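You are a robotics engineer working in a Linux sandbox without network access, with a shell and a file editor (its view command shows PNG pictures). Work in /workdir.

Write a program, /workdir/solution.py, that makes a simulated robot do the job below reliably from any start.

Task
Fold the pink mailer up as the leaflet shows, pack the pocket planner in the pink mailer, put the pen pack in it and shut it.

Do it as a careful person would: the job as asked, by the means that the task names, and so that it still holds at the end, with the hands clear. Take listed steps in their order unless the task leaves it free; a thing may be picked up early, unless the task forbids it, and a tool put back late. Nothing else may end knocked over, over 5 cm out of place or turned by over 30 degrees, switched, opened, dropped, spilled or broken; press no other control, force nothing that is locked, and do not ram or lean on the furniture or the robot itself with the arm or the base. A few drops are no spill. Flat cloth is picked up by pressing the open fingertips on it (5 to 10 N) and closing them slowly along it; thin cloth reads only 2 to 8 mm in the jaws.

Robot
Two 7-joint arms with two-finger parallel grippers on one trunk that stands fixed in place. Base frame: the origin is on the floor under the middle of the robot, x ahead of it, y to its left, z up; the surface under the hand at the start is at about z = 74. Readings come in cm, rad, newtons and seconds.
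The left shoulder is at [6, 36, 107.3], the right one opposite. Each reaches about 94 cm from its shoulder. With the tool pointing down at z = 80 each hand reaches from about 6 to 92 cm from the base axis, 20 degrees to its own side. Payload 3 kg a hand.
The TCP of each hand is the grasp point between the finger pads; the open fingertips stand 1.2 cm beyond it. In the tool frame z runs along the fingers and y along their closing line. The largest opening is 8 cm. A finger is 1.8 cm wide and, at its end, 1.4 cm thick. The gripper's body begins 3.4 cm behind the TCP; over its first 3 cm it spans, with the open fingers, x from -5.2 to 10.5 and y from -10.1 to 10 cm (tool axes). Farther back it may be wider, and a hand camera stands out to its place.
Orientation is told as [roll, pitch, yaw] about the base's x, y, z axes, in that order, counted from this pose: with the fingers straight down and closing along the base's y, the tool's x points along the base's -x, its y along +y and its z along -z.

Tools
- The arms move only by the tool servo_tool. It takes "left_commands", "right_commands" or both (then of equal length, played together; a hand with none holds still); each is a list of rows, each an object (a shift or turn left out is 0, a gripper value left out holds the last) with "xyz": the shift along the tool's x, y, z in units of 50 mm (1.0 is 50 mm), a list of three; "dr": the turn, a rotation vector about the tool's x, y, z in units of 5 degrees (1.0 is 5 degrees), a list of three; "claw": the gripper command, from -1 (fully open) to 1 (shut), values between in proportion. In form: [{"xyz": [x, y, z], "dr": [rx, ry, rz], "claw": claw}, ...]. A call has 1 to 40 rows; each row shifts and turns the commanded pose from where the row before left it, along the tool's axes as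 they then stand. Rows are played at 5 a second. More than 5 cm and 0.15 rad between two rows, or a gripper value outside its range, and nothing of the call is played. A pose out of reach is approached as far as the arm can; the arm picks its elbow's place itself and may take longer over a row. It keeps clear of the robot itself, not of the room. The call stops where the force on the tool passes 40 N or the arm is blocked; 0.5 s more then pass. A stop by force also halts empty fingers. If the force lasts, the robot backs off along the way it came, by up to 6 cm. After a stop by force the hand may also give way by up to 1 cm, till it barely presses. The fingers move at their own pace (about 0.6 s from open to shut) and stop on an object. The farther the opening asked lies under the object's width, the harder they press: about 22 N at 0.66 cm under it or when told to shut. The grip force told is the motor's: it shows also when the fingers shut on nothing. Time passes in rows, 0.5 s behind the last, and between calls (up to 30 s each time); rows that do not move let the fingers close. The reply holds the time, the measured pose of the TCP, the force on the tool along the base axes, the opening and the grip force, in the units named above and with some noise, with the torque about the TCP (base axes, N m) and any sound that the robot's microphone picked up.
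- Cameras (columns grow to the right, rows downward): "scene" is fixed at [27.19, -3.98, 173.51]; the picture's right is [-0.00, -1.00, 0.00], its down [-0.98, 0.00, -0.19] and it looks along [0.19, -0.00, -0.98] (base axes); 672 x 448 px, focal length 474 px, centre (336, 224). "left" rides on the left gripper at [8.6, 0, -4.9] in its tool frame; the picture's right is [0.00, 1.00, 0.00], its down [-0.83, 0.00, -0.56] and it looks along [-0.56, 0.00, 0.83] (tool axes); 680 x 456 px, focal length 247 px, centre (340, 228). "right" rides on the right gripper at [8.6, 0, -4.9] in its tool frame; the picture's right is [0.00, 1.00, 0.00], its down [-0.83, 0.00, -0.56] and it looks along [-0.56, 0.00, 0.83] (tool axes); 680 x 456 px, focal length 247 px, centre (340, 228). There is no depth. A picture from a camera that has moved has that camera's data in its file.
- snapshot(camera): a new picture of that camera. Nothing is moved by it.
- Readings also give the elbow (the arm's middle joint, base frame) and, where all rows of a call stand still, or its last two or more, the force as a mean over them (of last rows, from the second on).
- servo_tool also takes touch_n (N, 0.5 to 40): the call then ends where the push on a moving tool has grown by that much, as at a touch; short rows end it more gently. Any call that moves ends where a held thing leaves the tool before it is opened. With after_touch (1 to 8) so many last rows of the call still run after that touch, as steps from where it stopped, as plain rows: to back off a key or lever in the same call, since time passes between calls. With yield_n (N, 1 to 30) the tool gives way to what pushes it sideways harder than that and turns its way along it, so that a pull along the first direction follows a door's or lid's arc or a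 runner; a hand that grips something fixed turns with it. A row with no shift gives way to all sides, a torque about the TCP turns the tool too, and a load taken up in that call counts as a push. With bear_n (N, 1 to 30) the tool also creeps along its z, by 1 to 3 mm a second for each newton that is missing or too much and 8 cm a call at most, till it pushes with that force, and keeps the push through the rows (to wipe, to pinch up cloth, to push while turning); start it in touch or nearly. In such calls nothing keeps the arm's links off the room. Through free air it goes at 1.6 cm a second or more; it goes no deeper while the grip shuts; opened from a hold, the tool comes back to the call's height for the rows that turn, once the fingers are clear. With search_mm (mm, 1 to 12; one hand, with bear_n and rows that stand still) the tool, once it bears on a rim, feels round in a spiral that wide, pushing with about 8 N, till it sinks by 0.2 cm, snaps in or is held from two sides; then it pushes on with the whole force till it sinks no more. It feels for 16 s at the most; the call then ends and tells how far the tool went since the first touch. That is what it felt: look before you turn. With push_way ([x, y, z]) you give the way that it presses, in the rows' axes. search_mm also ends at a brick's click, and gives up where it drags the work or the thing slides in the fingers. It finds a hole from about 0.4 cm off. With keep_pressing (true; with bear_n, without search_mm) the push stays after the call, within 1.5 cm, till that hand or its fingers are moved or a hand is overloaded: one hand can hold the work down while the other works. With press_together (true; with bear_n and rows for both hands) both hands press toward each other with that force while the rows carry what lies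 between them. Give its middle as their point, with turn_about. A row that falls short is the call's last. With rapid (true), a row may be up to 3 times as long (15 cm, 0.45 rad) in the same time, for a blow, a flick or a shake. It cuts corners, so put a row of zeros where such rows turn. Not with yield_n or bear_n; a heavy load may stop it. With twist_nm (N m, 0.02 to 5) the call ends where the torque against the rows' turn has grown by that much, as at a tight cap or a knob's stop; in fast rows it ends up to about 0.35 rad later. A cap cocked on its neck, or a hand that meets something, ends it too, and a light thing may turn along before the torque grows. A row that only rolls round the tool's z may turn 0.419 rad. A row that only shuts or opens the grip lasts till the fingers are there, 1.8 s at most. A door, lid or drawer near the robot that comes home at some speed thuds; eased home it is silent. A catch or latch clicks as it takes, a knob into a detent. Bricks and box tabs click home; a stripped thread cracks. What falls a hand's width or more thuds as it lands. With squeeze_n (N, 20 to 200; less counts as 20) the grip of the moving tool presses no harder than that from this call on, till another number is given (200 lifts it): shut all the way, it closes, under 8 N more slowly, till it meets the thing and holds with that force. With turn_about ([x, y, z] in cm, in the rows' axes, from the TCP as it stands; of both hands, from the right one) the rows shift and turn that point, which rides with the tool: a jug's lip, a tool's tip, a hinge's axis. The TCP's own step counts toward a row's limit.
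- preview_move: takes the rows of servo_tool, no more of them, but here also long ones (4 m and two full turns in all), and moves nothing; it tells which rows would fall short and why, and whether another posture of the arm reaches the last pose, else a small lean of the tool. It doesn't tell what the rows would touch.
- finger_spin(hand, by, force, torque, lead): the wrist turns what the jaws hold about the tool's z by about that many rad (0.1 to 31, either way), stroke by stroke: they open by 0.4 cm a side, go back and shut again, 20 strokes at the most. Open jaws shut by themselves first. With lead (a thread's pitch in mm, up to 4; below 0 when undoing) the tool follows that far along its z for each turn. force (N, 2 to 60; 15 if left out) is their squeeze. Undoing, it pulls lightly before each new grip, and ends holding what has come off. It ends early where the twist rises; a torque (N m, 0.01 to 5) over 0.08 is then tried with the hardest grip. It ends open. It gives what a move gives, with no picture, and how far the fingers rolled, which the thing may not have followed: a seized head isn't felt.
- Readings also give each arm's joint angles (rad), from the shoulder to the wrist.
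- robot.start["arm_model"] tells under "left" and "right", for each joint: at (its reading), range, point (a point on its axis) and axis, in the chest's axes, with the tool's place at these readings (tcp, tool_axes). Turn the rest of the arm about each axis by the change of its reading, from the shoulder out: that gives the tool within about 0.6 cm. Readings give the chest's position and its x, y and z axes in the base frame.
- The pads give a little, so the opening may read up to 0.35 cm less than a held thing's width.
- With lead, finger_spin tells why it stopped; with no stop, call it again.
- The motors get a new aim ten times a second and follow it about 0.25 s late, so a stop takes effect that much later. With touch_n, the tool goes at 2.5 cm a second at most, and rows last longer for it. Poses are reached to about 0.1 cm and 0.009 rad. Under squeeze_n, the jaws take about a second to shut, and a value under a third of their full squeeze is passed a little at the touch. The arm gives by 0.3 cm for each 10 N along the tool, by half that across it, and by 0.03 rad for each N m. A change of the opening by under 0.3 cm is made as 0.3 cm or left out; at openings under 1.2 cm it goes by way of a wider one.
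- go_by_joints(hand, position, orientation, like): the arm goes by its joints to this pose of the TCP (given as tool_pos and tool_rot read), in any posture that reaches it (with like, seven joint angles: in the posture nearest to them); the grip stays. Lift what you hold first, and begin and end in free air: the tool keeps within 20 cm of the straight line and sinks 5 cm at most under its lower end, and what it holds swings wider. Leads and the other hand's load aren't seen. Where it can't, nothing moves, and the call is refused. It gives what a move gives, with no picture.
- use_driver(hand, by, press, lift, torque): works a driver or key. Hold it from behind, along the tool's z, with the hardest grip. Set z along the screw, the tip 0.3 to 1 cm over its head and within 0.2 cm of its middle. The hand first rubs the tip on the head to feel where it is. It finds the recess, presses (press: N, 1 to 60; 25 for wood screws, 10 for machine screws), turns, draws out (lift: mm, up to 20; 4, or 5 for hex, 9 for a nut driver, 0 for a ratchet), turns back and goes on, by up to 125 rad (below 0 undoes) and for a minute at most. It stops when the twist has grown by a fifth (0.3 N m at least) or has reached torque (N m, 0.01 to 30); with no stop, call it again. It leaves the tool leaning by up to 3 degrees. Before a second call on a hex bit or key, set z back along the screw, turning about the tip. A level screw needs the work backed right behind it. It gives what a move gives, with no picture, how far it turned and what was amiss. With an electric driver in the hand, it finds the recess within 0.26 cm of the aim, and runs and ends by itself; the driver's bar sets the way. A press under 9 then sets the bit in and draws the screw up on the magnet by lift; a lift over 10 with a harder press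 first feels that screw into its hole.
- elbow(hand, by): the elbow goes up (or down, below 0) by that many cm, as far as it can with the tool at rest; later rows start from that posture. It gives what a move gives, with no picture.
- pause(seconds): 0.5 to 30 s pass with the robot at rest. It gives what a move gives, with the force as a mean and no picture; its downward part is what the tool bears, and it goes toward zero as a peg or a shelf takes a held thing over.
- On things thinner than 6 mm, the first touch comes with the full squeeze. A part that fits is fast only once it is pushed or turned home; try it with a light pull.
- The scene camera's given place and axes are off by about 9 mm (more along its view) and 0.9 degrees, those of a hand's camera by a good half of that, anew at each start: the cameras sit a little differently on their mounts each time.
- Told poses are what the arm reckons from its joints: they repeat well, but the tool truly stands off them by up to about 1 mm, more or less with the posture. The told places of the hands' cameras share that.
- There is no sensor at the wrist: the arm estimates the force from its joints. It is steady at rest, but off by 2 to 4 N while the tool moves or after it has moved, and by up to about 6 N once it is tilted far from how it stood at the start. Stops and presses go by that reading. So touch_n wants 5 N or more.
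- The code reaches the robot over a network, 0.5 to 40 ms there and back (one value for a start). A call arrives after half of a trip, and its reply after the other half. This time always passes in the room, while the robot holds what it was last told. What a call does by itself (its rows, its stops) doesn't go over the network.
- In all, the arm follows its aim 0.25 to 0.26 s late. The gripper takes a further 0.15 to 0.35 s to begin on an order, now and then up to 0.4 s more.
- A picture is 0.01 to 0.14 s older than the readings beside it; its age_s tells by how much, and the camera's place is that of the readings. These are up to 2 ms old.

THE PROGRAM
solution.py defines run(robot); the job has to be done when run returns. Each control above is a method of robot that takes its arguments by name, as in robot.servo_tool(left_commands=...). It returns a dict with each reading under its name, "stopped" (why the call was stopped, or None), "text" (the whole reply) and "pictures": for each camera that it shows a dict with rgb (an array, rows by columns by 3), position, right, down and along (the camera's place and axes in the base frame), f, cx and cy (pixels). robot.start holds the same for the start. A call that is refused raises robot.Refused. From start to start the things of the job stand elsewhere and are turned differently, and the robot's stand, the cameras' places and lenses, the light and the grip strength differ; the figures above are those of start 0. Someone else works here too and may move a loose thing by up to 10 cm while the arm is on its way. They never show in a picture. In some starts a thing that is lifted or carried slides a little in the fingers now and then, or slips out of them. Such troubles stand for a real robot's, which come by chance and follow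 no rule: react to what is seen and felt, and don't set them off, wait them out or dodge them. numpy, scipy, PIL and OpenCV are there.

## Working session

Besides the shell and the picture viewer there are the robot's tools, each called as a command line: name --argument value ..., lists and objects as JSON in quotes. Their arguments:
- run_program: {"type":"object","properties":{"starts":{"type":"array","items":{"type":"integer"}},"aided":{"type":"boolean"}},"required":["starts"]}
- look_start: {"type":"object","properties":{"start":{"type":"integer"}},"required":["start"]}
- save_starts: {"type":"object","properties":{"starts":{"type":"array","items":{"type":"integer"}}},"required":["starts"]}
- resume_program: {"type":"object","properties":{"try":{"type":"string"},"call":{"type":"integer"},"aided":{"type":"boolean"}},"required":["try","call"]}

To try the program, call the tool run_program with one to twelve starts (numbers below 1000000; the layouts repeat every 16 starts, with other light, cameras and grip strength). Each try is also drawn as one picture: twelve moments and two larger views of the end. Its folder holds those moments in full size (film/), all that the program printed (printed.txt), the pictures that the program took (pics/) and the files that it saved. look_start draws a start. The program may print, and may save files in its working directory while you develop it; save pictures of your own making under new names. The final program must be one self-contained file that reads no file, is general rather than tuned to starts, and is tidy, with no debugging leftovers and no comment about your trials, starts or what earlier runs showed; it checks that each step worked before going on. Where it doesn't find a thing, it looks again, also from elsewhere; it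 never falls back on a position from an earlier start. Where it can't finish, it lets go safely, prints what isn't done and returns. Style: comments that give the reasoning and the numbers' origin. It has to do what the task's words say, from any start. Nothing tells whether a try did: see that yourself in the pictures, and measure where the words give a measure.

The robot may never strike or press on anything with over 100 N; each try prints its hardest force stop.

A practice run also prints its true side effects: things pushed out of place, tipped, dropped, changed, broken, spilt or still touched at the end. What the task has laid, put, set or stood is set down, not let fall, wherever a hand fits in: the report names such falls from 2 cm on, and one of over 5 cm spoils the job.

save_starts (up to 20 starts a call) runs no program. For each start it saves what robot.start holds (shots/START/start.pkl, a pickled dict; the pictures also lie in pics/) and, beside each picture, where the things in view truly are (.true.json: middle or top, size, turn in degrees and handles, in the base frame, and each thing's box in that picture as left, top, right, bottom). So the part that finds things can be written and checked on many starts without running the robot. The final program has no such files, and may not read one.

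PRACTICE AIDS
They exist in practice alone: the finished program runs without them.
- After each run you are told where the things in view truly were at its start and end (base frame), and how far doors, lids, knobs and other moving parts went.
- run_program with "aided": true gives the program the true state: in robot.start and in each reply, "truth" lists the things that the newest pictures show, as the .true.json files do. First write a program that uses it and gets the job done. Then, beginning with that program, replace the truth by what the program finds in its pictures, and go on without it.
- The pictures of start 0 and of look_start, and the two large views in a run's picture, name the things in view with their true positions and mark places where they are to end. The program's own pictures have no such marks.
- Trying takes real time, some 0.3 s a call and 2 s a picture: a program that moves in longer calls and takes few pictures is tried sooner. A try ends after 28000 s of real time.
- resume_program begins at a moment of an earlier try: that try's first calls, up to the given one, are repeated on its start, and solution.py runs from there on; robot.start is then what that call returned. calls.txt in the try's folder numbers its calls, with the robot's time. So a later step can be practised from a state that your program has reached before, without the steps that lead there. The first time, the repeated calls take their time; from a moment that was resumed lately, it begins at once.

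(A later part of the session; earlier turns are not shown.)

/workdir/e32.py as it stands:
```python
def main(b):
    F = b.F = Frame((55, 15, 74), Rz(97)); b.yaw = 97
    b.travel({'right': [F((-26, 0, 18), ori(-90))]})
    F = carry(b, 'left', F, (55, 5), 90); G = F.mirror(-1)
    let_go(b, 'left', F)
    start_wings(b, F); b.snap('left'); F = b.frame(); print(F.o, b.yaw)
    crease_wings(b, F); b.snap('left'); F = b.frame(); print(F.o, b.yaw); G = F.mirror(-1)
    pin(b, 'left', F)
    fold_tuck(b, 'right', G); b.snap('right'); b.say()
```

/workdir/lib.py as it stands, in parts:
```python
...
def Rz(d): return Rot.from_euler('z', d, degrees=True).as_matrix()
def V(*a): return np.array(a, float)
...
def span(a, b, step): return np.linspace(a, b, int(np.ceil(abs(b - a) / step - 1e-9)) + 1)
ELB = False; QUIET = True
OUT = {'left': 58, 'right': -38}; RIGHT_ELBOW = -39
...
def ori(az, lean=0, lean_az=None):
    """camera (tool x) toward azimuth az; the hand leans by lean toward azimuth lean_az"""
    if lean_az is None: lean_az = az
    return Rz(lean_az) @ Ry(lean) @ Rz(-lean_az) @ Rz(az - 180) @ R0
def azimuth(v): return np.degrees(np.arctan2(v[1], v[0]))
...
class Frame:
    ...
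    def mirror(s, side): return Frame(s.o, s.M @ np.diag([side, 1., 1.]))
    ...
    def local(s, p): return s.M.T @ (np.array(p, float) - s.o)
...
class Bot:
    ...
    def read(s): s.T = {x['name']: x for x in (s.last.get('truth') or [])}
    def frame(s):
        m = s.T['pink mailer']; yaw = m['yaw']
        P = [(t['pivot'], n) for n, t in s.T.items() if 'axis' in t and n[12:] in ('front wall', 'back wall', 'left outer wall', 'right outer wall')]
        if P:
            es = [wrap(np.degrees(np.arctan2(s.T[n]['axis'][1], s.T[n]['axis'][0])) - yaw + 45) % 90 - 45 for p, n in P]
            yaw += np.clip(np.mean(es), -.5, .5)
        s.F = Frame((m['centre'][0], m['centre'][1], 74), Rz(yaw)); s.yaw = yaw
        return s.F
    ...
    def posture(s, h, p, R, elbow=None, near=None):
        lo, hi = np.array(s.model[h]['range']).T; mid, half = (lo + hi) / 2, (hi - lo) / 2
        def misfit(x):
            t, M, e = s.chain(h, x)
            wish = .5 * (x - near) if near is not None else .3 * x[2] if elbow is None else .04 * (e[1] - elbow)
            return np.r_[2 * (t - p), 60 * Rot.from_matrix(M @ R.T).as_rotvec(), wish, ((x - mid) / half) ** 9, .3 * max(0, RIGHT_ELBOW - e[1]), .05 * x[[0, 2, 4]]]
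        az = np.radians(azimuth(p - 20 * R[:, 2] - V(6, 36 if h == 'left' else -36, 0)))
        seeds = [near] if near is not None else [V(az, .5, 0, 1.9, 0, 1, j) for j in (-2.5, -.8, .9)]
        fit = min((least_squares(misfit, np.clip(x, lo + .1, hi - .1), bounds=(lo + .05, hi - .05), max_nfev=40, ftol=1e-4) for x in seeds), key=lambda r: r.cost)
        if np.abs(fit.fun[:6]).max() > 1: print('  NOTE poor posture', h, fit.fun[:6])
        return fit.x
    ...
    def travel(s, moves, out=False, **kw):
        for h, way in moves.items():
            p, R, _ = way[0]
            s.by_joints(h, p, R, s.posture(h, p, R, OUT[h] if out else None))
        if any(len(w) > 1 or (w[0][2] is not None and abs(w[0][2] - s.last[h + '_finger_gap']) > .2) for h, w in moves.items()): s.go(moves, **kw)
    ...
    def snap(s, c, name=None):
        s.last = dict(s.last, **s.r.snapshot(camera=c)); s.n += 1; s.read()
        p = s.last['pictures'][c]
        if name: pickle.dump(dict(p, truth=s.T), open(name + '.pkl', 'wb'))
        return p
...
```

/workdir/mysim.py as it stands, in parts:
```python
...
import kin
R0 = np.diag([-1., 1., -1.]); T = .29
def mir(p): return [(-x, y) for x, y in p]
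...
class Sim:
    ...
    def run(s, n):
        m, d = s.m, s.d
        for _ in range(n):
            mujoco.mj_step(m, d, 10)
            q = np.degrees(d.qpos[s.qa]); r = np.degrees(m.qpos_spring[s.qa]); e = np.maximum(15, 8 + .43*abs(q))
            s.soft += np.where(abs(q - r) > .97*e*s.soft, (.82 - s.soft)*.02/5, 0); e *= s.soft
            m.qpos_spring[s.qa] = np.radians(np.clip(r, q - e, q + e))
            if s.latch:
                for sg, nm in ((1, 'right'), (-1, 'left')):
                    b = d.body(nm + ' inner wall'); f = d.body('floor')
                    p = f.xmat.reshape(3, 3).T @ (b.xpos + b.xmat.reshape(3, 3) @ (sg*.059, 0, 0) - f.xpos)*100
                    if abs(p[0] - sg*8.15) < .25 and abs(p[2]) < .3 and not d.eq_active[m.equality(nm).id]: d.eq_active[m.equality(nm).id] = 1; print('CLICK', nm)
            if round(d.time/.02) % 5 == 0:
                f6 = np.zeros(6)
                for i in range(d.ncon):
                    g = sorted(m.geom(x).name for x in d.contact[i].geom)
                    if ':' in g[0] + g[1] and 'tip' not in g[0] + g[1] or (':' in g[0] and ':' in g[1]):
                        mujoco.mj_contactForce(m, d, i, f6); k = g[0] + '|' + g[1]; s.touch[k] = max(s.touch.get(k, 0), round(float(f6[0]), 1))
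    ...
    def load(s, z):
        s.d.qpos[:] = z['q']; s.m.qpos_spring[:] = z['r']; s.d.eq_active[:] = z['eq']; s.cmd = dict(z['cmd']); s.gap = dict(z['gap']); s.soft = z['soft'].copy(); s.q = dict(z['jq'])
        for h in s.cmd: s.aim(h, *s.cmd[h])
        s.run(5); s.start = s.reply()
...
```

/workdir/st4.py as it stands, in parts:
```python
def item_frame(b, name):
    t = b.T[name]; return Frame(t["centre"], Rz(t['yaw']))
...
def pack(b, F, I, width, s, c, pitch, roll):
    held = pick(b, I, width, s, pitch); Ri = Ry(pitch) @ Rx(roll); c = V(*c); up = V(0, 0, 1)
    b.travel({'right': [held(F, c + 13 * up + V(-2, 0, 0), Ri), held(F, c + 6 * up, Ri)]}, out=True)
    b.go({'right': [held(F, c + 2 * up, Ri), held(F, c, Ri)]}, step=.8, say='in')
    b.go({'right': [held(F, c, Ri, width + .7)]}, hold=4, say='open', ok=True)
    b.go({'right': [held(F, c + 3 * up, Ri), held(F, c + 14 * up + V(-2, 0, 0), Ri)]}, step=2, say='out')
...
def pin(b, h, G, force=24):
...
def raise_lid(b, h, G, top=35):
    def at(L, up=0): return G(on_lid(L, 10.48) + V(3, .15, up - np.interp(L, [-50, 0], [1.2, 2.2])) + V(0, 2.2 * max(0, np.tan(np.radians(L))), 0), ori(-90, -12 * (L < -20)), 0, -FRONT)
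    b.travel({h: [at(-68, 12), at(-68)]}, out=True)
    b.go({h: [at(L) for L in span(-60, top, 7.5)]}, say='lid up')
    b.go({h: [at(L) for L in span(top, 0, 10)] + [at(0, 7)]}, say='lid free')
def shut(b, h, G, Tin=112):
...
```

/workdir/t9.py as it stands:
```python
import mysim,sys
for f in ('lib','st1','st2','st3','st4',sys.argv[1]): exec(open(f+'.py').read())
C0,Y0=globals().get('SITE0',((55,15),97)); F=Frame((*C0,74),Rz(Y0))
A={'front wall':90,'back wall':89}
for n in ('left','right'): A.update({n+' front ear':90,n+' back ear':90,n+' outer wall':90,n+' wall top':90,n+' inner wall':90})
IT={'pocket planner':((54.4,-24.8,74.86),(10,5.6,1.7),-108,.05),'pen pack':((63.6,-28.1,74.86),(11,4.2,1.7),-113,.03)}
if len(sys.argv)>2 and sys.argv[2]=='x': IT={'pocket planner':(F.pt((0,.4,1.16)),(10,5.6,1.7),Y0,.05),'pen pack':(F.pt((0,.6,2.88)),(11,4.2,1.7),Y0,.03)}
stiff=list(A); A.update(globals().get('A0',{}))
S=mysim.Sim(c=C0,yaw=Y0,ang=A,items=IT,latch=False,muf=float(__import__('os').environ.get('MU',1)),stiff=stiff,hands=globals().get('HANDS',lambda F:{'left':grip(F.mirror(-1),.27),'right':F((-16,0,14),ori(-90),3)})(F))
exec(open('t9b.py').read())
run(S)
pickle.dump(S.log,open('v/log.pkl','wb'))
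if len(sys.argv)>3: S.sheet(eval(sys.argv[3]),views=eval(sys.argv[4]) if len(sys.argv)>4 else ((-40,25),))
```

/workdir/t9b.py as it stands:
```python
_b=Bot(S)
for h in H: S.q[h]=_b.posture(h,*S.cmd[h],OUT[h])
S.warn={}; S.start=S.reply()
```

```bash
cd /workdir && sed -i 's/^ELB = False/ELB = True/' lib.py && time MU=.8 python t9.py e32 n 2>&1 | cut -c1-260; sed -i 's/^ELB = True/ELB = False/' lib.py; python - <<'E'
import pickle
m=pickle.load(open('shots/1/start.pkl','rb'))['arm_model']
print(m['left']['range'])
E
```

```text
  JOINTS 1 right [ 0.06  0.52  0.57  1.86 -0.38  1.02 -2.51] [ 0.06  0.52  0.57  1.86 -0.38  1.02 -2.51] [ 27.36 -30.36 131.35] None 0.02 
  JOINTS 2 right [ 0.42  0.27  0.03  2.1  -0.01  0.78 -2.8 ] [ 0.42  0.27  0.03  2.1  -0.01  0.78 -2.8 ] [ 20.85 -29.12 135.57] None 0.01 
carried #3 L[5.0 -5.4 3.4] F[0 -0 -0] g0.29 e[51 115] R[-15.8 -3.2 18.0] F[0 0 0] g3.00 e[-29 136] M[0.0 -0.0 0.1] 0 t0 
let go #5 L[19.5 -7.0 14.9] F[0 -0 0] g2.50 e[59 120] R[-15.8 -3.2 18.0] F[0 0 0] g3.00 e[-29 136] M[0.0 -0.0 0.1] 0 t0 
  JOINTS 6 left [-0.87  0.72  1.13  1.99 -0.54  1.1  -1.15] [-0.87  0.72  1.13  1.99 -0.54  1.1  -1.15] [ 26.86  49.02 128.8 ] None 0.01 
  JOINTS 7 left [-0.51  0.46  0.78  2.   -0.38  1.15 -1.24] [-0.51  0.46  0.78  2.   -0.38  1.15 -1.24] [ 25.59  40.19 133.1 ] None 0.01 
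  JOINTS 8 left [ 0.31  0.2  -0.02  2.23 -0.34  0.84 -1.16] [ 0.31  0.2  -0.02  2.23 -0.34  0.84 -1.16] [ 19.67  31.9  136.67] None 0.01 
  JOINTS 9 left [ 1.02 -0.05 -0.78  2.61  0.15  0.33 -1.53] [ 1.02 -0.05 -0.78  2.61  0.15  0.33 -1.53] [ 13.22  35.31 139.14] None 0.00 
  JOINTS 10 left [ 1.52 -0.37 -1.38  2.68  0.17  0.27 -1.63] [ 1.52 -0.37 -1.38  2.68  0.17  0.27 -1.63] [ 13.62  46.4  137.31] None 0.01 
  JOINTS 11 left [ 1.56 -0.76 -1.57  2.61  0.05  0.54 -1.62] [ 1.56 -0.76 -1.57  2.61  0.05  0.54 -1.62] [ 13.97  57.89 130.19] None 0.00 
  JOINTS 12 right [-1.15  0.16  1.47  2.5   1.09  0.68 -2.17] [-1.15  0.16  1.47  2.5   1.09  0.68 -2.17] [ 15.82 -37.92 138.39] None 0.00 
  ELBOW 13 [ 26.28 -41.75 132.25]
  ELBOW 14 [ 26.28 -41.75 132.25]
wings held #14 L[11.1 5.4 12.3] F[-0 0 -0] g0.29 e[55 127] R[-11.1 5.4 12.3] F[1 -0 0] g0.29 e[-42 132] M[-0.0 -0.1 0.1] -0 t0 
wing #15 L[6.5 2.2 12.3] F[-0 -0 -0] g0.28 e[38 118] R[-11.1 5.4 12.3] F[1 0 -0] g0.29 e[-42 132] M[-0.0 -0.1 0.1] -0 t0 rW=110
wing #18 L[10.1 3.0 12.3] F[1 1 -0] g0.29 e[52 123] R[-6.5 2.2 12.3] F[-1 -1 -0] g0.29 e[-27 118] M[0.1 -0.1 0.2] 0 t0 lW=109 rW=46
  NOTE 20  WARN {hands 1.6}
wings free #23 L[18.0 -0.5 20.8] F[0 0 0] g2.50 e[55 128] R[-18.0 -0.5 20.8] F[-0 0 0] g2.50 e[-41 134] M[-0.0 -0.1 0.1] 0 t0 lW=62 rW=62
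[55.15  5.   74.  ] 90.17446643745667
  JOINTS 25 left [ 1.83 -0.49 -1.73  2.37  0.31  0.67 -2.28] [ 1.83 -0.49 -1.73  2.37  0.31  0.67 -2.28] [ 17.95  49.34 134.61] None 0.01  WARN {elbow -41.2}
  JOINTS 26 left [ 1.83 -0.3  -1.7   2.42  0.59  0.59 -2.49] [ 1.83 -0.3  -1.7   2.42  0.59  0.59 -2.49] [ 16.56  44.   137.15] None 0.00  WARN {elbow -41.2}
  JOINTS 27 left [ 1.3   0.1  -1.18  2.39  1.01  0.79 -2.72] [ 1.3   0.1  -1.18  2.39  1.01  0.79 -2.72] [ 15.01  32.01 138.44] None 0.02  WARN {elbow -41.2}
  JOINTS 28 left [ 1.09  0.06 -0.93  2.39  0.81  0.71 -2.49] [ 1.09  0.06 -0.93  2.39  0.81  0.71 -2.49] [ 14.96  33.21 138.58] None 0.00  WARN {elbow -41.2}
  JOINTS 29 left [ 0.35  0.05 -0.17  2.35  0.38  0.77 -1.99] [ 0.35  0.05 -0.17  2.35  0.38  0.77 -1.99] [ 15.7   33.92 138.42] None 0.00  WARN {elbow -41.2}
  JOINTS 30 left [-0.56  0.14  0.62  2.52  0.64  0.91 -2.14] [-0.56  0.14  0.62  2.52  0.64  0.91 -2.14] [ 17.82  37.77 137.69] None 0.00  WARN {elbow -41.2}
  JOINTS 31 left [-1.07  0.32  1.02  2.52  0.69  0.92 -2.21] [-1.07  0.32  1.02  2.52  0.69  0.92 -2.21] [ 18.92  44.92 135.94] None 0.01  WARN {elbow -41.2}
  JOINTS 32 left [-1.46  0.75  1.32  2.56  0.66  0.68 -2.3 ] [-1.46  0.75  1.32  2.56  0.66  0.68 -2.3 ] [ 16.5   57.97 129.07] None 0.02  WARN {elbow -41.2}
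  JOINTS 33 right [-0.43  0.24  0.57  2.49  1.42  1.01 -2.62] [-0.43  0.24  0.57  2.49  1.42  1.01 -2.62] [ 20.83 -37.86 136.34] None 0.01  WARN {elbow -41.2}
100 #35 L[7.7 4.3 11.5] F[3 0 -0] g4.20 e[56 123] R[-7.7 4.3 11.5] F[-3 0 -0] g4.20 e[-36 132] M[0.0 -0.8 0.1] -0 t0 lW=101 rW=101
120 #36 L[6.4 3.8 11.5] F[5 -0 0] g3.52 e[56 122] R[-6.4 3.8 11.5] F[-5 -0 0] g3.52 e[-36 131] M[-0.0 -1.5 0.1] 0 t0 lW=130 rW=130
top #37 L[5.0 4.4 11.5] F[5 -0 -0] g2.33 e[55 122] R[-5.0 4.4 11.5] F[-4 0 -0] g2.33 e[-35 131] M[0.0 -0.6 0.1] -0 t0 L=-3 lW=147 rW=147
 #38 L[5.0 4.4 11.5] F[4 -0 -0] g2.33 e[55 122] R[-5.0 4.4 11.5] F[-4 0 -0] g2.33 e[-35 131] M[0.0 -0.6 0.1] -0 t0 L=-3 lW=147 rW=147
wings back #40 L[19.1 6.6 15.5] F[0 0 0] g4.20 e[58 129] R[-19.1 6.6 15.5] F[-0 0 0] g4.20 e[-38 136] M[0.0 0.3 0.1] 0 t0 lW=88 rW=88
[54.89  5.02 74.  ] 90.31079941329428
  JOINTS 42 left [-1.25  0.87  1.25  2.44 -0.11  0.45 -1.57] [-1.25  0.87  1.25  2.44 -0.11  0.45 -1.57] [ 21.66  57.94 125.74] None 0.00 
pinned #44 L[9.0 -0.0 6.0] F[1 -0 6] g6.20 e[54 121] R[-19.1 6.4 15.5] F[-0 -0 0] g4.20 e[-38 136] M[-0.0 -0.0 0.1] 0 t0 lW=88 rW=88
pinned #45 L[9.0 -0.0 6.0] F[2 -0 19] g6.20 e[54 121] R[-19.1 6.4 15.5] F[0 0 0] g4.20 e[-38 136] M[-0.0 -0.0 0.1] 0 t0 lW=88 rW=88
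pinned #46 L[9.0 -0.0 6.0] F[2 -0 23] g6.20 e[54 121] R[-19.1 6.4 15.5] F[0 0 0] g4.20 e[-38 136] M[-0.0 -0.0 0.1] -0 t0 lW=88 rW=88
  JOINTS 47 right [-0.44  0.45  0.9   2.04  0.33  1.21 -1.5 ] [-0.44  0.45  0.9   2.04  0.33  1.21 -1.5 ] [ 25.33 -37.95 133.55] None 0.01 
  JOINTS 48 right [-0.45  0.55  1.33  1.96 -0.6   1.12 -0.44] [-0.45  0.55  1.33  1.96 -0.6   1.12 -0.44] [ 25.76 -36.56 133.3 ] None 0.01 
tuck held #50 L[9.0 0.0 6.0] F[2 0 23] g6.20 e[54 121] R[-1.5 5.4 18.7] F[-0 0 -0] g0.28 e[-36 131] M[-0.0 0.0 0.1] -0 t0 lW=88 rW=88
tuck #51 L[9.0 0.0 5.9] F[3 0 21] g6.20 e[54 121] R[-1.5 12.6 15.8] F[1 1 3] g0.28 e[-36 131] M[-0.1 0.1 0.1] -0 t0 L=-42 T=48 lW=88 rW=88
tuck #52 L[9.0 0.0 5.9] F[3 -0 20] g6.19 e[54 121] R[-1.5 14.9 8.1] F[-2 4 3] g0.26 e[-36 123] M[-0.1 0.0 0.1] -0 t0 L=-89 T=116 lW=88 rW=88
tuck free #56 L[9.0 0.0 5.9] F[3 1 20] g6.20 e[54 121] R[-1.5 10.6 23.3] F[0 -0 0] g3.00 e[-38 131] M[-0.1 0.0 0.1] -0 t0 L=-51 T=66 lW=88 rW=88
 #57 L[9.0 0.0 5.9] F[3 1 20] g6.20 e[54 121] R[-1.5 10.6 23.3] F[0 -0 0] g3.00 e[-38 131] M[-0.1 0.0 0.1] -0 t0 L=-51 T=66 lW=88 rW=88
[[-2.86234, 2.86234], [-1.72788, 1.72788], [-2.86234, 2.86234], [0.10472, 3.03687], [-2.86234, 2.86234], [-0.57596, 3.12414], [-3.64774, 2.07694]]
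real	0m13.937s
user	0m13.692s
sys	0m0.156s
```

```bash
cd /workdir && python - <<'E'
s=open('lib.py').read()
s=s.replace("az = np.radians(azimuth(p - 20 * R[:, 2] - V(6, 36 if h == 'left' else -36, 0)))","az = -np.radians(azimuth(p - 20 * R[:, 2] - V(6, 36 if h == 'left' else -36, 0))); swing = 0 if elbow is None else 1.2 if h == 'left' else .5")
s=s.replace("[V(az, .5, 0, 1.9, 0, 1, j) for j","[V(az - swing, .5, swing, 1.9, 0, 1, j) for j")
open('lib.py','w').write(s)
E
sed -i 's/^ELB = False/ELB = True/' lib.py && time MU=.8 python t9.py e32 n 2>&1 | grep -v '^[a-z0-9 ]* #' | cut -c1-260; sed -i 's/^ELB = True/ELB = False/' lib.py
```

```text
  JOINTS 1 right [ 0.05  0.52  0.58  1.85 -0.39  1.03 -2.51] [ 0.05  0.52  0.58  1.85 -0.39  1.03 -2.51] [ 27.55 -30.39 131.19] None 0.02 
  JOINTS 2 right [ 0.42  0.27  0.03  2.1  -0.01  0.78 -2.8 ] [ 0.42  0.27  0.03  2.1  -0.01  0.78 -2.8 ] [ 20.85 -29.12 135.57] None 0.01 
  JOINTS 6 left [-1.58  0.77  1.57  2.61  0.04  0.54 -1.62] [-1.58  0.77  1.57  2.61  0.04  0.54 -1.62] [ 13.97  58.02 130.06] None 0.01 
  JOINTS 7 right [-1.15  0.16  1.47  2.5   1.09  0.68 -2.17] [-1.15  0.16  1.47  2.5   1.09  0.68 -2.17] [ 15.82 -37.92 138.39] None 0.00 
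  ELBOW 8 [ 26.28 -41.75 132.25]
  ELBOW 9 [ 26.28 -41.75 132.25]
  NOTE 15  WARN {hands 1.6}
[55.15  4.99 74.  ] 90.2257490821814
  JOINTS 20 left [-1.46  0.75  1.32  2.56  0.66  0.68 -2.3 ] [-1.46  0.75  1.32  2.56  0.66  0.68 -2.3 ] [ 16.49  57.96 129.08] None 0.01  WARN {elbow -41.2}
  JOINTS 21 right [-0.43  0.24  0.57  2.48  1.41  1.01 -2.62] [-0.43  0.24  0.57  2.48  1.41  1.01 -2.62] [ 20.84 -37.86 136.33] None 0.01  WARN {elbow -41.2}
[54.83  4.95 74.  ] 89.9621087164459
  JOINTS 30 left [-1.24  0.87  1.25  2.43 -0.11  0.46 -1.57] [-1.24  0.87  1.25  2.43 -0.11  0.46 -1.57] [ 21.74  57.94 125.68] None 0.00 
  JOINTS 35 right [-0.45  0.5   0.92  2.    0.28  1.26 -1.47] [-0.45  0.5   0.92  2.    0.28  1.26 -1.47] [ 26.42 -38.53 132.66] None 0.00 
  JOINTS 36 right [-0.48  0.63  1.39  1.95 -0.68  1.16 -0.38] [-0.48  0.63  1.39  1.95 -0.68  1.16 -0.38] [ 27.21 -37.81 132.07] None 0.01 
real	0m12.388s
user	0m12.515s
sys	0m0.067s
```

```bash
cd /workdir && cat lib.py st1.py st2.py st3.py st4.py e32.py > solution.py
```

```text
(no output)
```

resume_program --try "067_start1" --call 152 --aided true

```text
start 1: the program ran to its end; ended at 483 s after 45 calls; force stops 0; side effects: order box right side is still touched; picture: runs/073_start1/film.png
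truly, at the start (base frame, cm): pink mailer middle [54.0, 7.7, 74.1], turned 6.0 degrees; pocket planner middle [54.4, -24.8, 75.2], turned -108.0 degrees; pink mailer inside top [54.0, 8.1, 74.3], turned 6.0 degrees; pen pack middle [63.6, -28.1, 75.2], turned -113.0 degrees; pink mailer back wall middle [53.1, 16.1, 74.1], turned to -0.0 degrees (shut 90.0, open 0.0); pink mailer lid middle [52.2, 24.2, 74.1], turned to -0.0 degrees (shut 90.0, open 0.0); pink mailer left back ear middle [42.3, 14.7, 74.1], turned to 0.0 degrees (shut 90.0, open 0.0); pink mailer right back ear middle [63.9, 17.1, 74.1], turned to 0.0 degrees (shut 90.0, open 0.0); pink mailer left lid wing middle [42.4, 23.2, 74.1], turned to 0.0 degrees (shut 90.0, open 0.0); pink mailer right lid wing middle [62.0, 25.3, 74.1], turned to 0.0 degrees (shut 90.0, open 0.0); pink mailer left outer wall middle [42.3, 6.4, 74.1], turned to -0.0 degrees (shut 90.0, open 0.0); pink mailer tuck flap middle [51.3, 32.0, 74.1], turned to -0.0 degrees (shut 90.0, open 0.0); pink mailer right outer wall middle [65.8, 9.1, 74.1], turned to -0.0 degrees (shut 90.0, open 0.0); pink mailer left wall top middle [39.0, 6.1, 74.1], turned to 0.0 degrees (shut 90.0, open 0.0); pink mailer front wall middle [54.9, -0.5, 74.1], turned to 0.0 degrees (shut 90.0, open 0.0); pink mailer right wall top middle [69.0, 9.4, 74.1], turned to 0.0 degrees (shut 90.0, open 0.0)
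truly, at the end (base frame, cm): pink mailer middle [54.3, 4.9, 74.1], turned 91.0 degrees; pocket planner middle [54.4, -24.8, 75.2], turned -108.0 degrees; pink mailer inside top [53.9, 4.9, 74.3], turned 91.0 degrees; pen pack middle [63.6, -28.1, 75.2], turned -113.0 degrees; pink mailer right wall top middle [54.2, 13.4, 80.0], turned to 90.3 degrees (shut 90.0, open 0.0); pink mailer right outer wall middle [54.2, 13.7, 77.1], turned to 90.4 degrees (shut 90.0, open 0.0); pink mailer right inner wall middle [54.2, 13.0, 77.1], turned to 89.0 degrees (shut 90.0, open 0.0); pink mailer right lid wing middle [46.0, 12.6, 85.0], turned to 87.0 degrees (shut 90.0, open 0.0); pink mailer tuck flap middle [41.3, 4.8, 89.0], turned to 66.4 degrees (shut 90.0, open 0.0); pink mailer front wall middle [59.8, 5.0, 77.1], turned to 89.9 degrees (shut 90.0, open 0.0); pink mailer back wall middle [48.9, 4.9, 77.1], turned to 89.5 degrees (shut 90.0, open 0.0); pink mailer lid middle [44.8, 4.8, 83.3], turned to -51.4 degrees (shut 90.0, open 0.0); pink mailer left lid wing middle [46.2, -2.9, 85.0], turned to 87.8 degrees (shut 90.0, open 0.0); pink mailer left inner wall middle [54.5, -3.2, 77.2], turned to 91.7 degrees (shut 90.0, open 0.0); pink mailer left wall top middle [54.5, -3.6, 80.1], turned to 87.5 degrees (shut 90.0, open 0.0); pink mailer left back ear middle [51.4, -3.6, 77.0], turned to 89.5 degrees (shut 90.0, open 0.0)
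truly, parts that move: pink mailer back wall turns from 90 (shut) to 0 (open) degrees: -0 at the start, -0 to 90 on the way, 89.5 at the end; pink mailer lid turns from 90 (shut) to 0 (open) degrees: -0 at the start, -88.7 to 0.6 on the way, -51.4 at the end; pink mailer left back ear turns from 90 (shut) to 0 (open) degrees: 0 at the start, 0 to 89.5 on the way, 89.5 at the end; pink mailer right back ear turns from 90 (shut) to 0 (open) degrees: 0 at the start, 0 to 90.1 on the way, 90.1 at the end; pink mailer left lid wing turns from 90 (shut) to 0 (open) degrees: 0 at the start, -3.9 to 150.4 on the way, 87.8 at the end; pink mailer right lid wing turns from 90 (shut) to 0 (open) degrees: 0 at the start, -1.1 to 149 on the way, 87 at the end; pink mailer left outer wall turns from 90 (shut) to 0 (open) degrees: -0 at the start, -0 to 89.5 on the way, 89.5 at the end; pink mailer tuck flap turns from 90 (shut) to 0 (open) degrees: -0 at the start, -0 to 117.9 on the way, 66.4 at the end
carried #3 L[4.9 -5.4 3.5] F[1 2 -2] g0.27 R[-15.8 -3.1 18.0] F[-1 1 0] g2.31 M[-0.1 -0.0 0.3] 0 t0 lW=-4
let go #5 L[19.5 -7.0 14.9] F[-0 0 0] g2.48 R[-15.8 -3.1 18.0] F[0 1 -0] g2.31 M[0.0 0.0 0.1] 0 t0 lW=-4
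  ELBOW 8 [ 26.29 -41.77 132.21]
  ELBOW 9 [ 26.29 -41.77 132.21]
wings held #9 L[11.1 5.4 12.3] F[-0 2 -1] g0.27 R[-11.1 5.4 12.3] F[1 -1 -3] g0.27 M[-0.1 -0.0 0.2] 0 t0 
wing #10 L[6.5 2.2 12.3] F[-4 1 -1] g0.27 R[-11.0 5.4 12.3] F[4 -1 -2] g0.27 M[0.1 0.1 0.2] 0 t0 rW=109
wing #13 L[10.1 3.0 12.3] F[-2 1 -2] g0.27 R[-6.6 2.2 12.3] F[-2 0 0] g0.27 M[-0.0 0.1 0.2] 1 t0 lW=109 rW=46
wings free #18 L[18.0 -0.6 20.7] F[-1 2 -2] g2.48 R[-18.0 -0.6 20.8] F[0 -2 -2] g2.48 M[-0.0 0.1 0.1] 0 t0 lW=60 rW=61
[54.9  5.  74. ] 90.5
100 #23 L[7.6 4.3 11.6] F[1 1 -4] g4.18 R[-7.6 4.4 11.5] F[-1 -2 -3] g4.18 M[-0.0 -0.4 0.7] -0 t6 lW=98 rW=98
120 #24 L[6.3 3.8 11.6] F[-0 0 -1] g3.61 R[-6.3 3.8 11.6] F[-2 -1 -2] g3.61 M[0.0 0.1 0.1] -0 t0 lW=119 rW=120
top #25 L[4.9 4.4 11.6] F[0 2 -2] g2.18 R[-4.9 4.4 11.5] F[-2 -3 -2] g2.16 M[0.0 0.0 0.2] -0 t0 lW=150 rW=149
 #26 L[4.9 4.3 11.6] F[-0 2 -2] g2.18 R[-4.9 4.4 11.5] F[-2 -3 -2] g2.16 M[0.0 0.0 0.1] -0 t0 lW=150 rW=149
wings back #28 L[19.0 6.6 15.5] F[-1 1 -3] g4.26 R[-19.0 6.6 15.5] F[0 -3 -4] g4.14 M[0.2 0.5 0.1] 0 t0 lW=88 rW=87
[54.4  5.2 74. ] 91.14576283817509
pinned #32 L[9.0 -0.1 6.0] F[0 2 7] g6.15 R[-19.1 6.3 15.5] F[0 -2 -4] g4.14 M[0.0 0.0 0.1] -0 t0 lW=88 rW=87
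pinned #33 L[9.0 -0.1 5.9] F[2 2 17] g6.15 R[-19.1 6.4 15.5] F[0 -2 -4] g4.14 M[0.0 0.0 0.1] -0 t0 lW=88 rW=87
pinned #34 L[9.1 -0.1 5.9] F[2 3 19] g6.15 R[-19.1 6.4 15.5] F[0 -2 -4] g4.14 M[0.0 0.0 0.1] -0 t0 lW=88 rW=87
tuck held #38 L[9.1 -0.1 5.8] F[3 3 17] g6.15 R[-1.5 5.5 18.8] F[-0 1 0] g0.27 M[-0.1 0.0 0.1] -0 t0 lW=88 rW=87
tuck #39 L[9.1 -0.1 5.7] F[3 0 13] g6.15 R[-1.4 12.7 16.0] F[-1 1 7] g0.27 M[-0.2 0.1 0.1] -0 t0 L=-40 T=47 lW=88 rW=87
tuck #40 L[9.1 -0.1 5.7] F[4 1 15] g6.15 R[-1.5 15.0 8.1] F[-1 3 2] g0.27 M[-0.2 0.1 0.1] -0 t0 L=-88 T=118 lW=88 rW=87
tuck free #44 L[9.1 -0.1 5.7] F[3 0 13] g6.15 R[-1.5 10.6 23.3] F[1 0 0] g2.96 M[-0.3 0.1 0.1] -0 t0 L=-51 T=66 lW=88 rW=87
 #45 L[9.1 -0.1 5.7] F[3 0 13] g6.15 R[-1.5 10.6 23.3] F[1 0 0] g2.96 M[-0.3 0.1 0.1] -0 t0 L=-51 T=66 lW=88 rW=87
```

```bash
cd /workdir && cat t9b.py; cat > e33.py <<'E'
SITE0=((55,5),90); A0={'lid':-51,'tuck flap':66,'left lid wing':88,'right lid wing':88}
def HANDS(F): return {'left':F((9.2,0,7.2),ori(0,44),6.2),'right':F((-1.5,10.6,25),ori(180),3)}
def main(b):
    F = b.F = Frame((54.3, 4.9, 74), Rz(91)); b.yaw = 91; G = F.mirror(-1)
    if 'mysim' in globals(): F = b.frame(); G = F.mirror(-1); pin(b, 'left', F)
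    for n, q in (('pocket planner', (5.6, 3.8, (0, .45, 3.05), 17, 8)), ('pen pack', (4.2, 3.3, (.3, .8, 3.6), 0, 13.5))):
        b.travel({'right': [(V(58, -26, 100), ori(-90, 25), 8)]}); b.snap('right')
        pack(b, F, item_frame(b, n), *q); b.snap('right')
        for n in ('pocket planner', 'pen pack'):
            if n in b.T: print(n, F.local(b.T[n]['centre']), b.T[n]['yaw'] - b.yaw, b.T[n]['tilt'])
    raise_lid(b, 'right', G)
    shut(b, 'right', G)
E
MU=.8 python t9.py e33 n 2>&1 | cut -c1-260
```

```text
_b=Bot(S)
for h in H: S.q[h]=_b.posture(h,*S.cmd[h],OUT[h])
S.warn={}; S.start=S.reply()
pinned #3 L[9.0 -0.0 6.0] F[1 -0 6] g6.20 R[-1.5 10.6 25.0] F[-0 -0 0] g3.00 M[-0.0 -0.0 0.1] -0 t0 L=-53 T=66 lW=88 rW=88
pinned #4 L[9.0 -0.0 6.0] F[2 -0 19] g6.20 R[-1.5 10.6 25.0] F[-0 -0 0] g3.00 M[-0.0 -0.0 0.1] -0 t0 L=-53 T=66 lW=88 rW=88
pinned #5 L[9.0 -0.0 6.0] F[2 -0 23] g6.20 R[-1.5 10.6 25.0] F[-0 -0 0] g3.00 M[-0.0 -0.0 0.1] -0 t0 L=-53 T=66 lW=88 rW=88
gripped #13 L[9.0 0.0 6.0] F[2 0 23] g6.20 R[-33.6 1.6 0.9] F[-0 -0 0] g5.58 M[-0.0 -0.0 0.1] 0 t0 L=-53 T=66 lW=88 rW=88
lifted #14 L[9.0 0.0 6.0] F[2 0 23] g6.20 R[-33.6 1.6 16.9] F[-0 0 -0] g5.58 M[-0.0 -0.0 0.1] 0 t0 L=-53 T=66 lW=88 rW=88
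in #18 L[9.0 0.0 6.0] F[2 0 23] g6.20 R[-3.6 0.4 4.2] F[0 -0 -0] g5.59 M[-0.0 -0.0 0.1] 0 t0 L=-53 T=66 lW=88 rW=88
open #19 L[9.0 0.0 6.0] F[2 0 23] g6.20 R[-3.6 0.4 4.2] F[0 0 0] g6.30 M[-0.0 -0.0 0.1] -0 t0 L=-53 T=66 lW=88 rW=88
out #20 L[9.0 0.0 6.0] F[2 0 23] g6.20 R[-5.6 0.4 18.2] F[-0 0 0] g6.30 M[-0.0 -0.0 0.1] -0 t0 L=-53 T=66 lW=88 rW=88
pocket planner [-0.23  0.43  1.14] -181.0686329865435 0
pen pack [-33.91  -9.53   0.85] -209.82155946526743 0
gripped #29 L[9.0 0.0 6.0] F[2 0 23] g6.20 R[-36.9 -8.0 0.7] F[-0 -0 -0] g4.17 M[-0.0 -0.0 0.1] -0 t0 L=-53 T=66 lW=88 rW=88
lifted #30 L[9.0 0.0 6.0] F[2 0 23] g6.20 R[-36.9 -8.0 16.7] F[-0 0 -0] g4.16 M[-0.0 -0.0 0.1] -0 t0 L=-53 T=66 lW=88 rW=88
in #34 L[9.0 0.0 6.0] F[2 0 23] g6.20 R[-3.0 0.8 3.5] F[0 -0 -0] g4.15 M[-0.0 -0.0 0.1] -0 t0 L=-53 T=66 lW=88 rW=88
open #35 L[9.0 0.0 6.0] F[2 0 23] g6.20 R[-3.0 0.8 3.5] F[-0 -0 0] g4.90 M[-0.0 -0.0 0.1] -0 t0 L=-53 T=66 lW=88 rW=88
out #36 L[9.0 0.0 6.0] F[2 0 23] g6.20 R[-5.0 0.8 17.5] F[-0 0 0] g4.90 M[-0.0 -0.0 0.1] -0 t0 L=-53 T=66 lW=88 rW=88
pocket planner [-0.23  0.44  1.14] -181.04719334586161 0
pen pack [0.24 0.87 2.85] -181.52560013579023 0
  NOTE 41 touch {lid|right mid1  0.3, lid|right mid-1  0.5}
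lid up #41 L[9.0 -0.0 6.0] F[2 -0 23] g6.20 R[-3.0 2.0 12.5] F[-0 0 1] g-0.14 M[-0.0 -0.0 0.1] 0 t0 L=35 T=66 lW=88 rW=88
lid free #42 L[9.0 -0.0 6.0] F[2 -0 23] g6.19 R[-3.0 6.4 21.3] F[0 0 0] g-0.14 M[-0.0 -0.0 0.1] 0 t0 L=15 T=66 lW=88 rW=88
45 #46 L[9.0 0.0 6.0] F[2 0 22] g6.20 R[-1.0 -3.3 10.7] F[-0 0 1] g8.00 M[-0.0 0.0 0.1] -0 t0 L=44 T=66 lW=88 rW=88
squeezed #47 L[9.0 0.0 6.0] F[2 0 22] g6.19 R[-1.0 -2.0 10.3] F[-0 -2 18] g6.44 M[-0.0 0.0 0.1] -0 t0 L=44 T=90 lW=88 rW=88
entered #48 L[9.0 0.0 6.0] F[2 0 22] g6.19 R[-1.0 -2.8 8.3] F[-0 -4 15] g6.57 M[-0.0 0.0 0.1] -0 t0 L=60 T=88 lW=88 rW=88
  NOTE 49 touch {right mid-1|tuck flap  9.2}
let tuck #49 L[9.0 -0.0 5.9] F[2 -1 22] g6.19 R[-1.0 -4.3 8.3] F[-0 7 10] g8.06 M[-0.0 -0.0 0.1] 0 t0 B=95 L=54 T=54 lW=88 rW=88
  NOTE 50 touch {right mid-1|tuck flap  35.4} STOP limit force in row 5 (right)
down #50 L[9.0 -0.1 5.9] F[3 -2 20] g6.22 R[-1.0 -4.4 9.1] F[-1 9 9] g8.07 M[-0.1 -0.3 0.1] 1 t0 B=95 L=50 T=53 lW=88 rW=88
 #51 L[9.0 -0.1 5.9] F[3 -3 20] g6.23 R[-1.0 -4.4 9.1] F[-1 9 9] g8.07 M[-0.1 -0.3 0.1] 1 t0 B=95 L=50 T=53 lW=88 rW=88
  NOTE 52 touch {right mid-1|tuck flap  27.2} STOP limit force in row 2 (right)
off #52 L[9.0 -0.1 5.8] F[3 -3 18] g6.25 R[-1.1 -4.6 9.1] F[-1 9 8] g8.06 M[-0.2 -0.5 0.1] 2 t0 B=95 L=50 T=53 lW=88 rW=88
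FAIL #52 L[9.0 -0.1 5.8] F[3 -3 18] g6.25 R[-1.1 -4.6 9.1] F[-1 9 8] g8.06 M[-0.2 -0.5 0.1] 2 t0 B=95 L=50 T=53 lW=88 rW=88
[[np.float64(-0.8763406133682345), np.float64(0.9949897590950663), np.float64(1.0149551134996417), np.float64(2.3513253902552886), np.float64(-0.14353958561607352), np.float64(0.21851567374150282), np.float64(-1.540211423264334)], [np.float64(-0.10614724922806
```

```bash
cd /workdir && cat > e34.py <<'E'
SITE0=((55,5),90); A0={'lid':15,'tuck flap':66,'left lid wing':88,'right lid wing':88}
def HANDS(F): return {'left':F((9.2,0,7.2),ori(0,44),6.2),'right':F((-1.5,10.6,27),ori(180),3)}
def main(b):
    F = b.F = Frame((54.3, 4.9, 74), Rz(91)); b.yaw = 91; G = F.mirror(-1)
    if 'mysim' in globals(): F = b.frame(); G = F.mirror(-1); pin(b, 'left', F)
    shut(b, 'right', G)
E
python - <<'E'
s=open('/workdir/mysim.py').read()
s=s.replace("if ':' in g[0] + g[1] and 'tip' not in g[0] + g[1] or (':' in g[0] and ':' in g[1]):","if ':' in g[0] + g[1] and 'tip' not in g[0] + g[1] or (':' in g[0] and ':' in g[1]) or (ALL and ('lid' in g[0] + g[1] or 'tuck' in g[0] + g[1])):")
s=s.replace("R0 = np.diag","import os; ALL = os.environ.get('ALL')\nR0 = np.diag",1)
open('/workdir/mysim.py','w').write(s)
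E
ALL=1 MU=.8 python t9.py e34 x "[-9,-8,-7,-6]" "((0,5),(-60,25))" 2>&1 | cut -c1-360
```

```text
pinned #3 L[9.0 -0.0 6.0] F[1 -0 6] g6.20 R[-1.5 10.6 27.0] F[0 -0 0] g3.00 M[-0.0 -0.0 0.1] 0 t0 L=16 T=66 lW=88 rW=88
pinned #4 L[9.0 -0.0 6.0] F[2 -0 19] g6.20 R[-1.5 10.6 27.0] F[0 -0 0] g3.00 M[-0.0 -0.0 0.1] 0 t0 L=16 T=66 lW=88 rW=88
pinned #5 L[9.0 -0.0 6.0] F[2 -0 23] g6.20 R[-1.5 10.6 27.0] F[0 -0 0] g3.00 M[-0.0 -0.0 0.1] 0 t0 L=16 T=66 lW=88 rW=88
  NOTE 8 touch {right tip-1|tuck flap  1.6}
  NOTE 9 touch {right tip-1|tuck flap  1.4, right inner wall|right lid wing  0.1, lid|right tip1  0.6}
45 #9 L[9.0 0.0 6.0] F[2 0 22] g6.20 R[-1.0 -3.3 10.7] F[-0 0 1] g8.00 M[-0.0 0.0 0.1] -0 t0 L=44 T=66 lW=88 rW=88
  NOTE 10 touch {lid|right tip1  17.4, right tip-1|tuck flap  11.8}
squeezed #10 L[9.0 0.0 6.0] F[2 -0 22] g6.20 R[-1.0 -2.0 10.3] F[-0 -2 18] g6.45 M[-0.0 0.0 0.1] -0 t0 L=43 T=90 lW=88 rW=88
  NOTE 11 touch {lid|right tip1  15.9, right tip-1|tuck flap  9.9, right inner wall|right lid wing  0.1}
entered #11 L[9.0 0.0 6.0] F[2 0 22] g6.20 R[-1.0 -2.8 8.3] F[-0 -4 16] g6.58 M[-0.0 0.0 0.1] -0 t0 L=60 T=88 lW=88 rW=88
  NOTE 12 touch {lid|right tip1  13.8, right mid-1|tuck flap  9.1, right tip-1|tuck flap  0.8, right inner wall|right lid wing  0}
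let tuck #12 L[9.0 -0.0 5.9] F[2 -1 22] g6.20 R[-1.0 -4.3 8.3] F[-0 7 10] g8.05 M[-0.0 -0.0 0.1] 0 t0 B=95 L=54 T=54 lW=88 rW=88
  NOTE 13 touch {lid|right tip1  47.0, right mid-1|tuck flap  34.3, right tip-1|tuck flap  4.1, right inner wall|right lid wing  0} STOP limit force in row 5 (right)
down #13 L[9.0 -0.1 5.9] F[3 -2 20] g6.22 R[-1.0 -4.3 9.1] F[-0 10 8] g8.07 M[-0.1 -0.3 0.1] 1 t0 B=95 L=50 T=53 lW=88 rW=88
 #14 L[9.0 -0.1 5.8] F[4 -5 19] g6.24 R[-1.0 -4.4 9.1] F[-0 6 10] g8.04 M[-0.1 -0.4 0.1] 1 t0 B=95 L=49 T=54 lW=88 rW=88
  NOTE 15 touch {lid|right tip1  79.4, right tip-1|tuck flap  7.2, right mid-1|tuck flap  30.2, right inner wall|right lid wing  0} STOP limit force in row 2 (right)
off #15 L[9.0 -0.1 5.8] F[3 -4 17] g6.27 R[-1.0 -4.6 9.2] F[-1 9 7] g8.04 M[-0.2 -0.6 0.1] 2 t0 B=95 L=49 T=54 lW=88 rW=88
FAIL #15 L[9.0 -0.1 5.8] F[3 -4 17] g6.27 R[-1.0 -4.6 9.2] F[-1 9 7] g8.04 M[-0.2 -0.6 0.1] 2 t0 B=95 L=49 T=54 lW=88 rW=88
[[np.float64(-0.8763261757215768), np.float64(0.9950073147993489), np.float64(1.0149390723711522), np.float64(2.3513058140076653), np.float64(-0.1435522503830154), np.float64(0.21851612978663557), np.float64(-1.5402109593705375)], [np.float64(-0.10649314693100705), np.float64(0.9974141726958339), np.float64(0.9197375880511405), np.float64(1.6220317815178575)
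```

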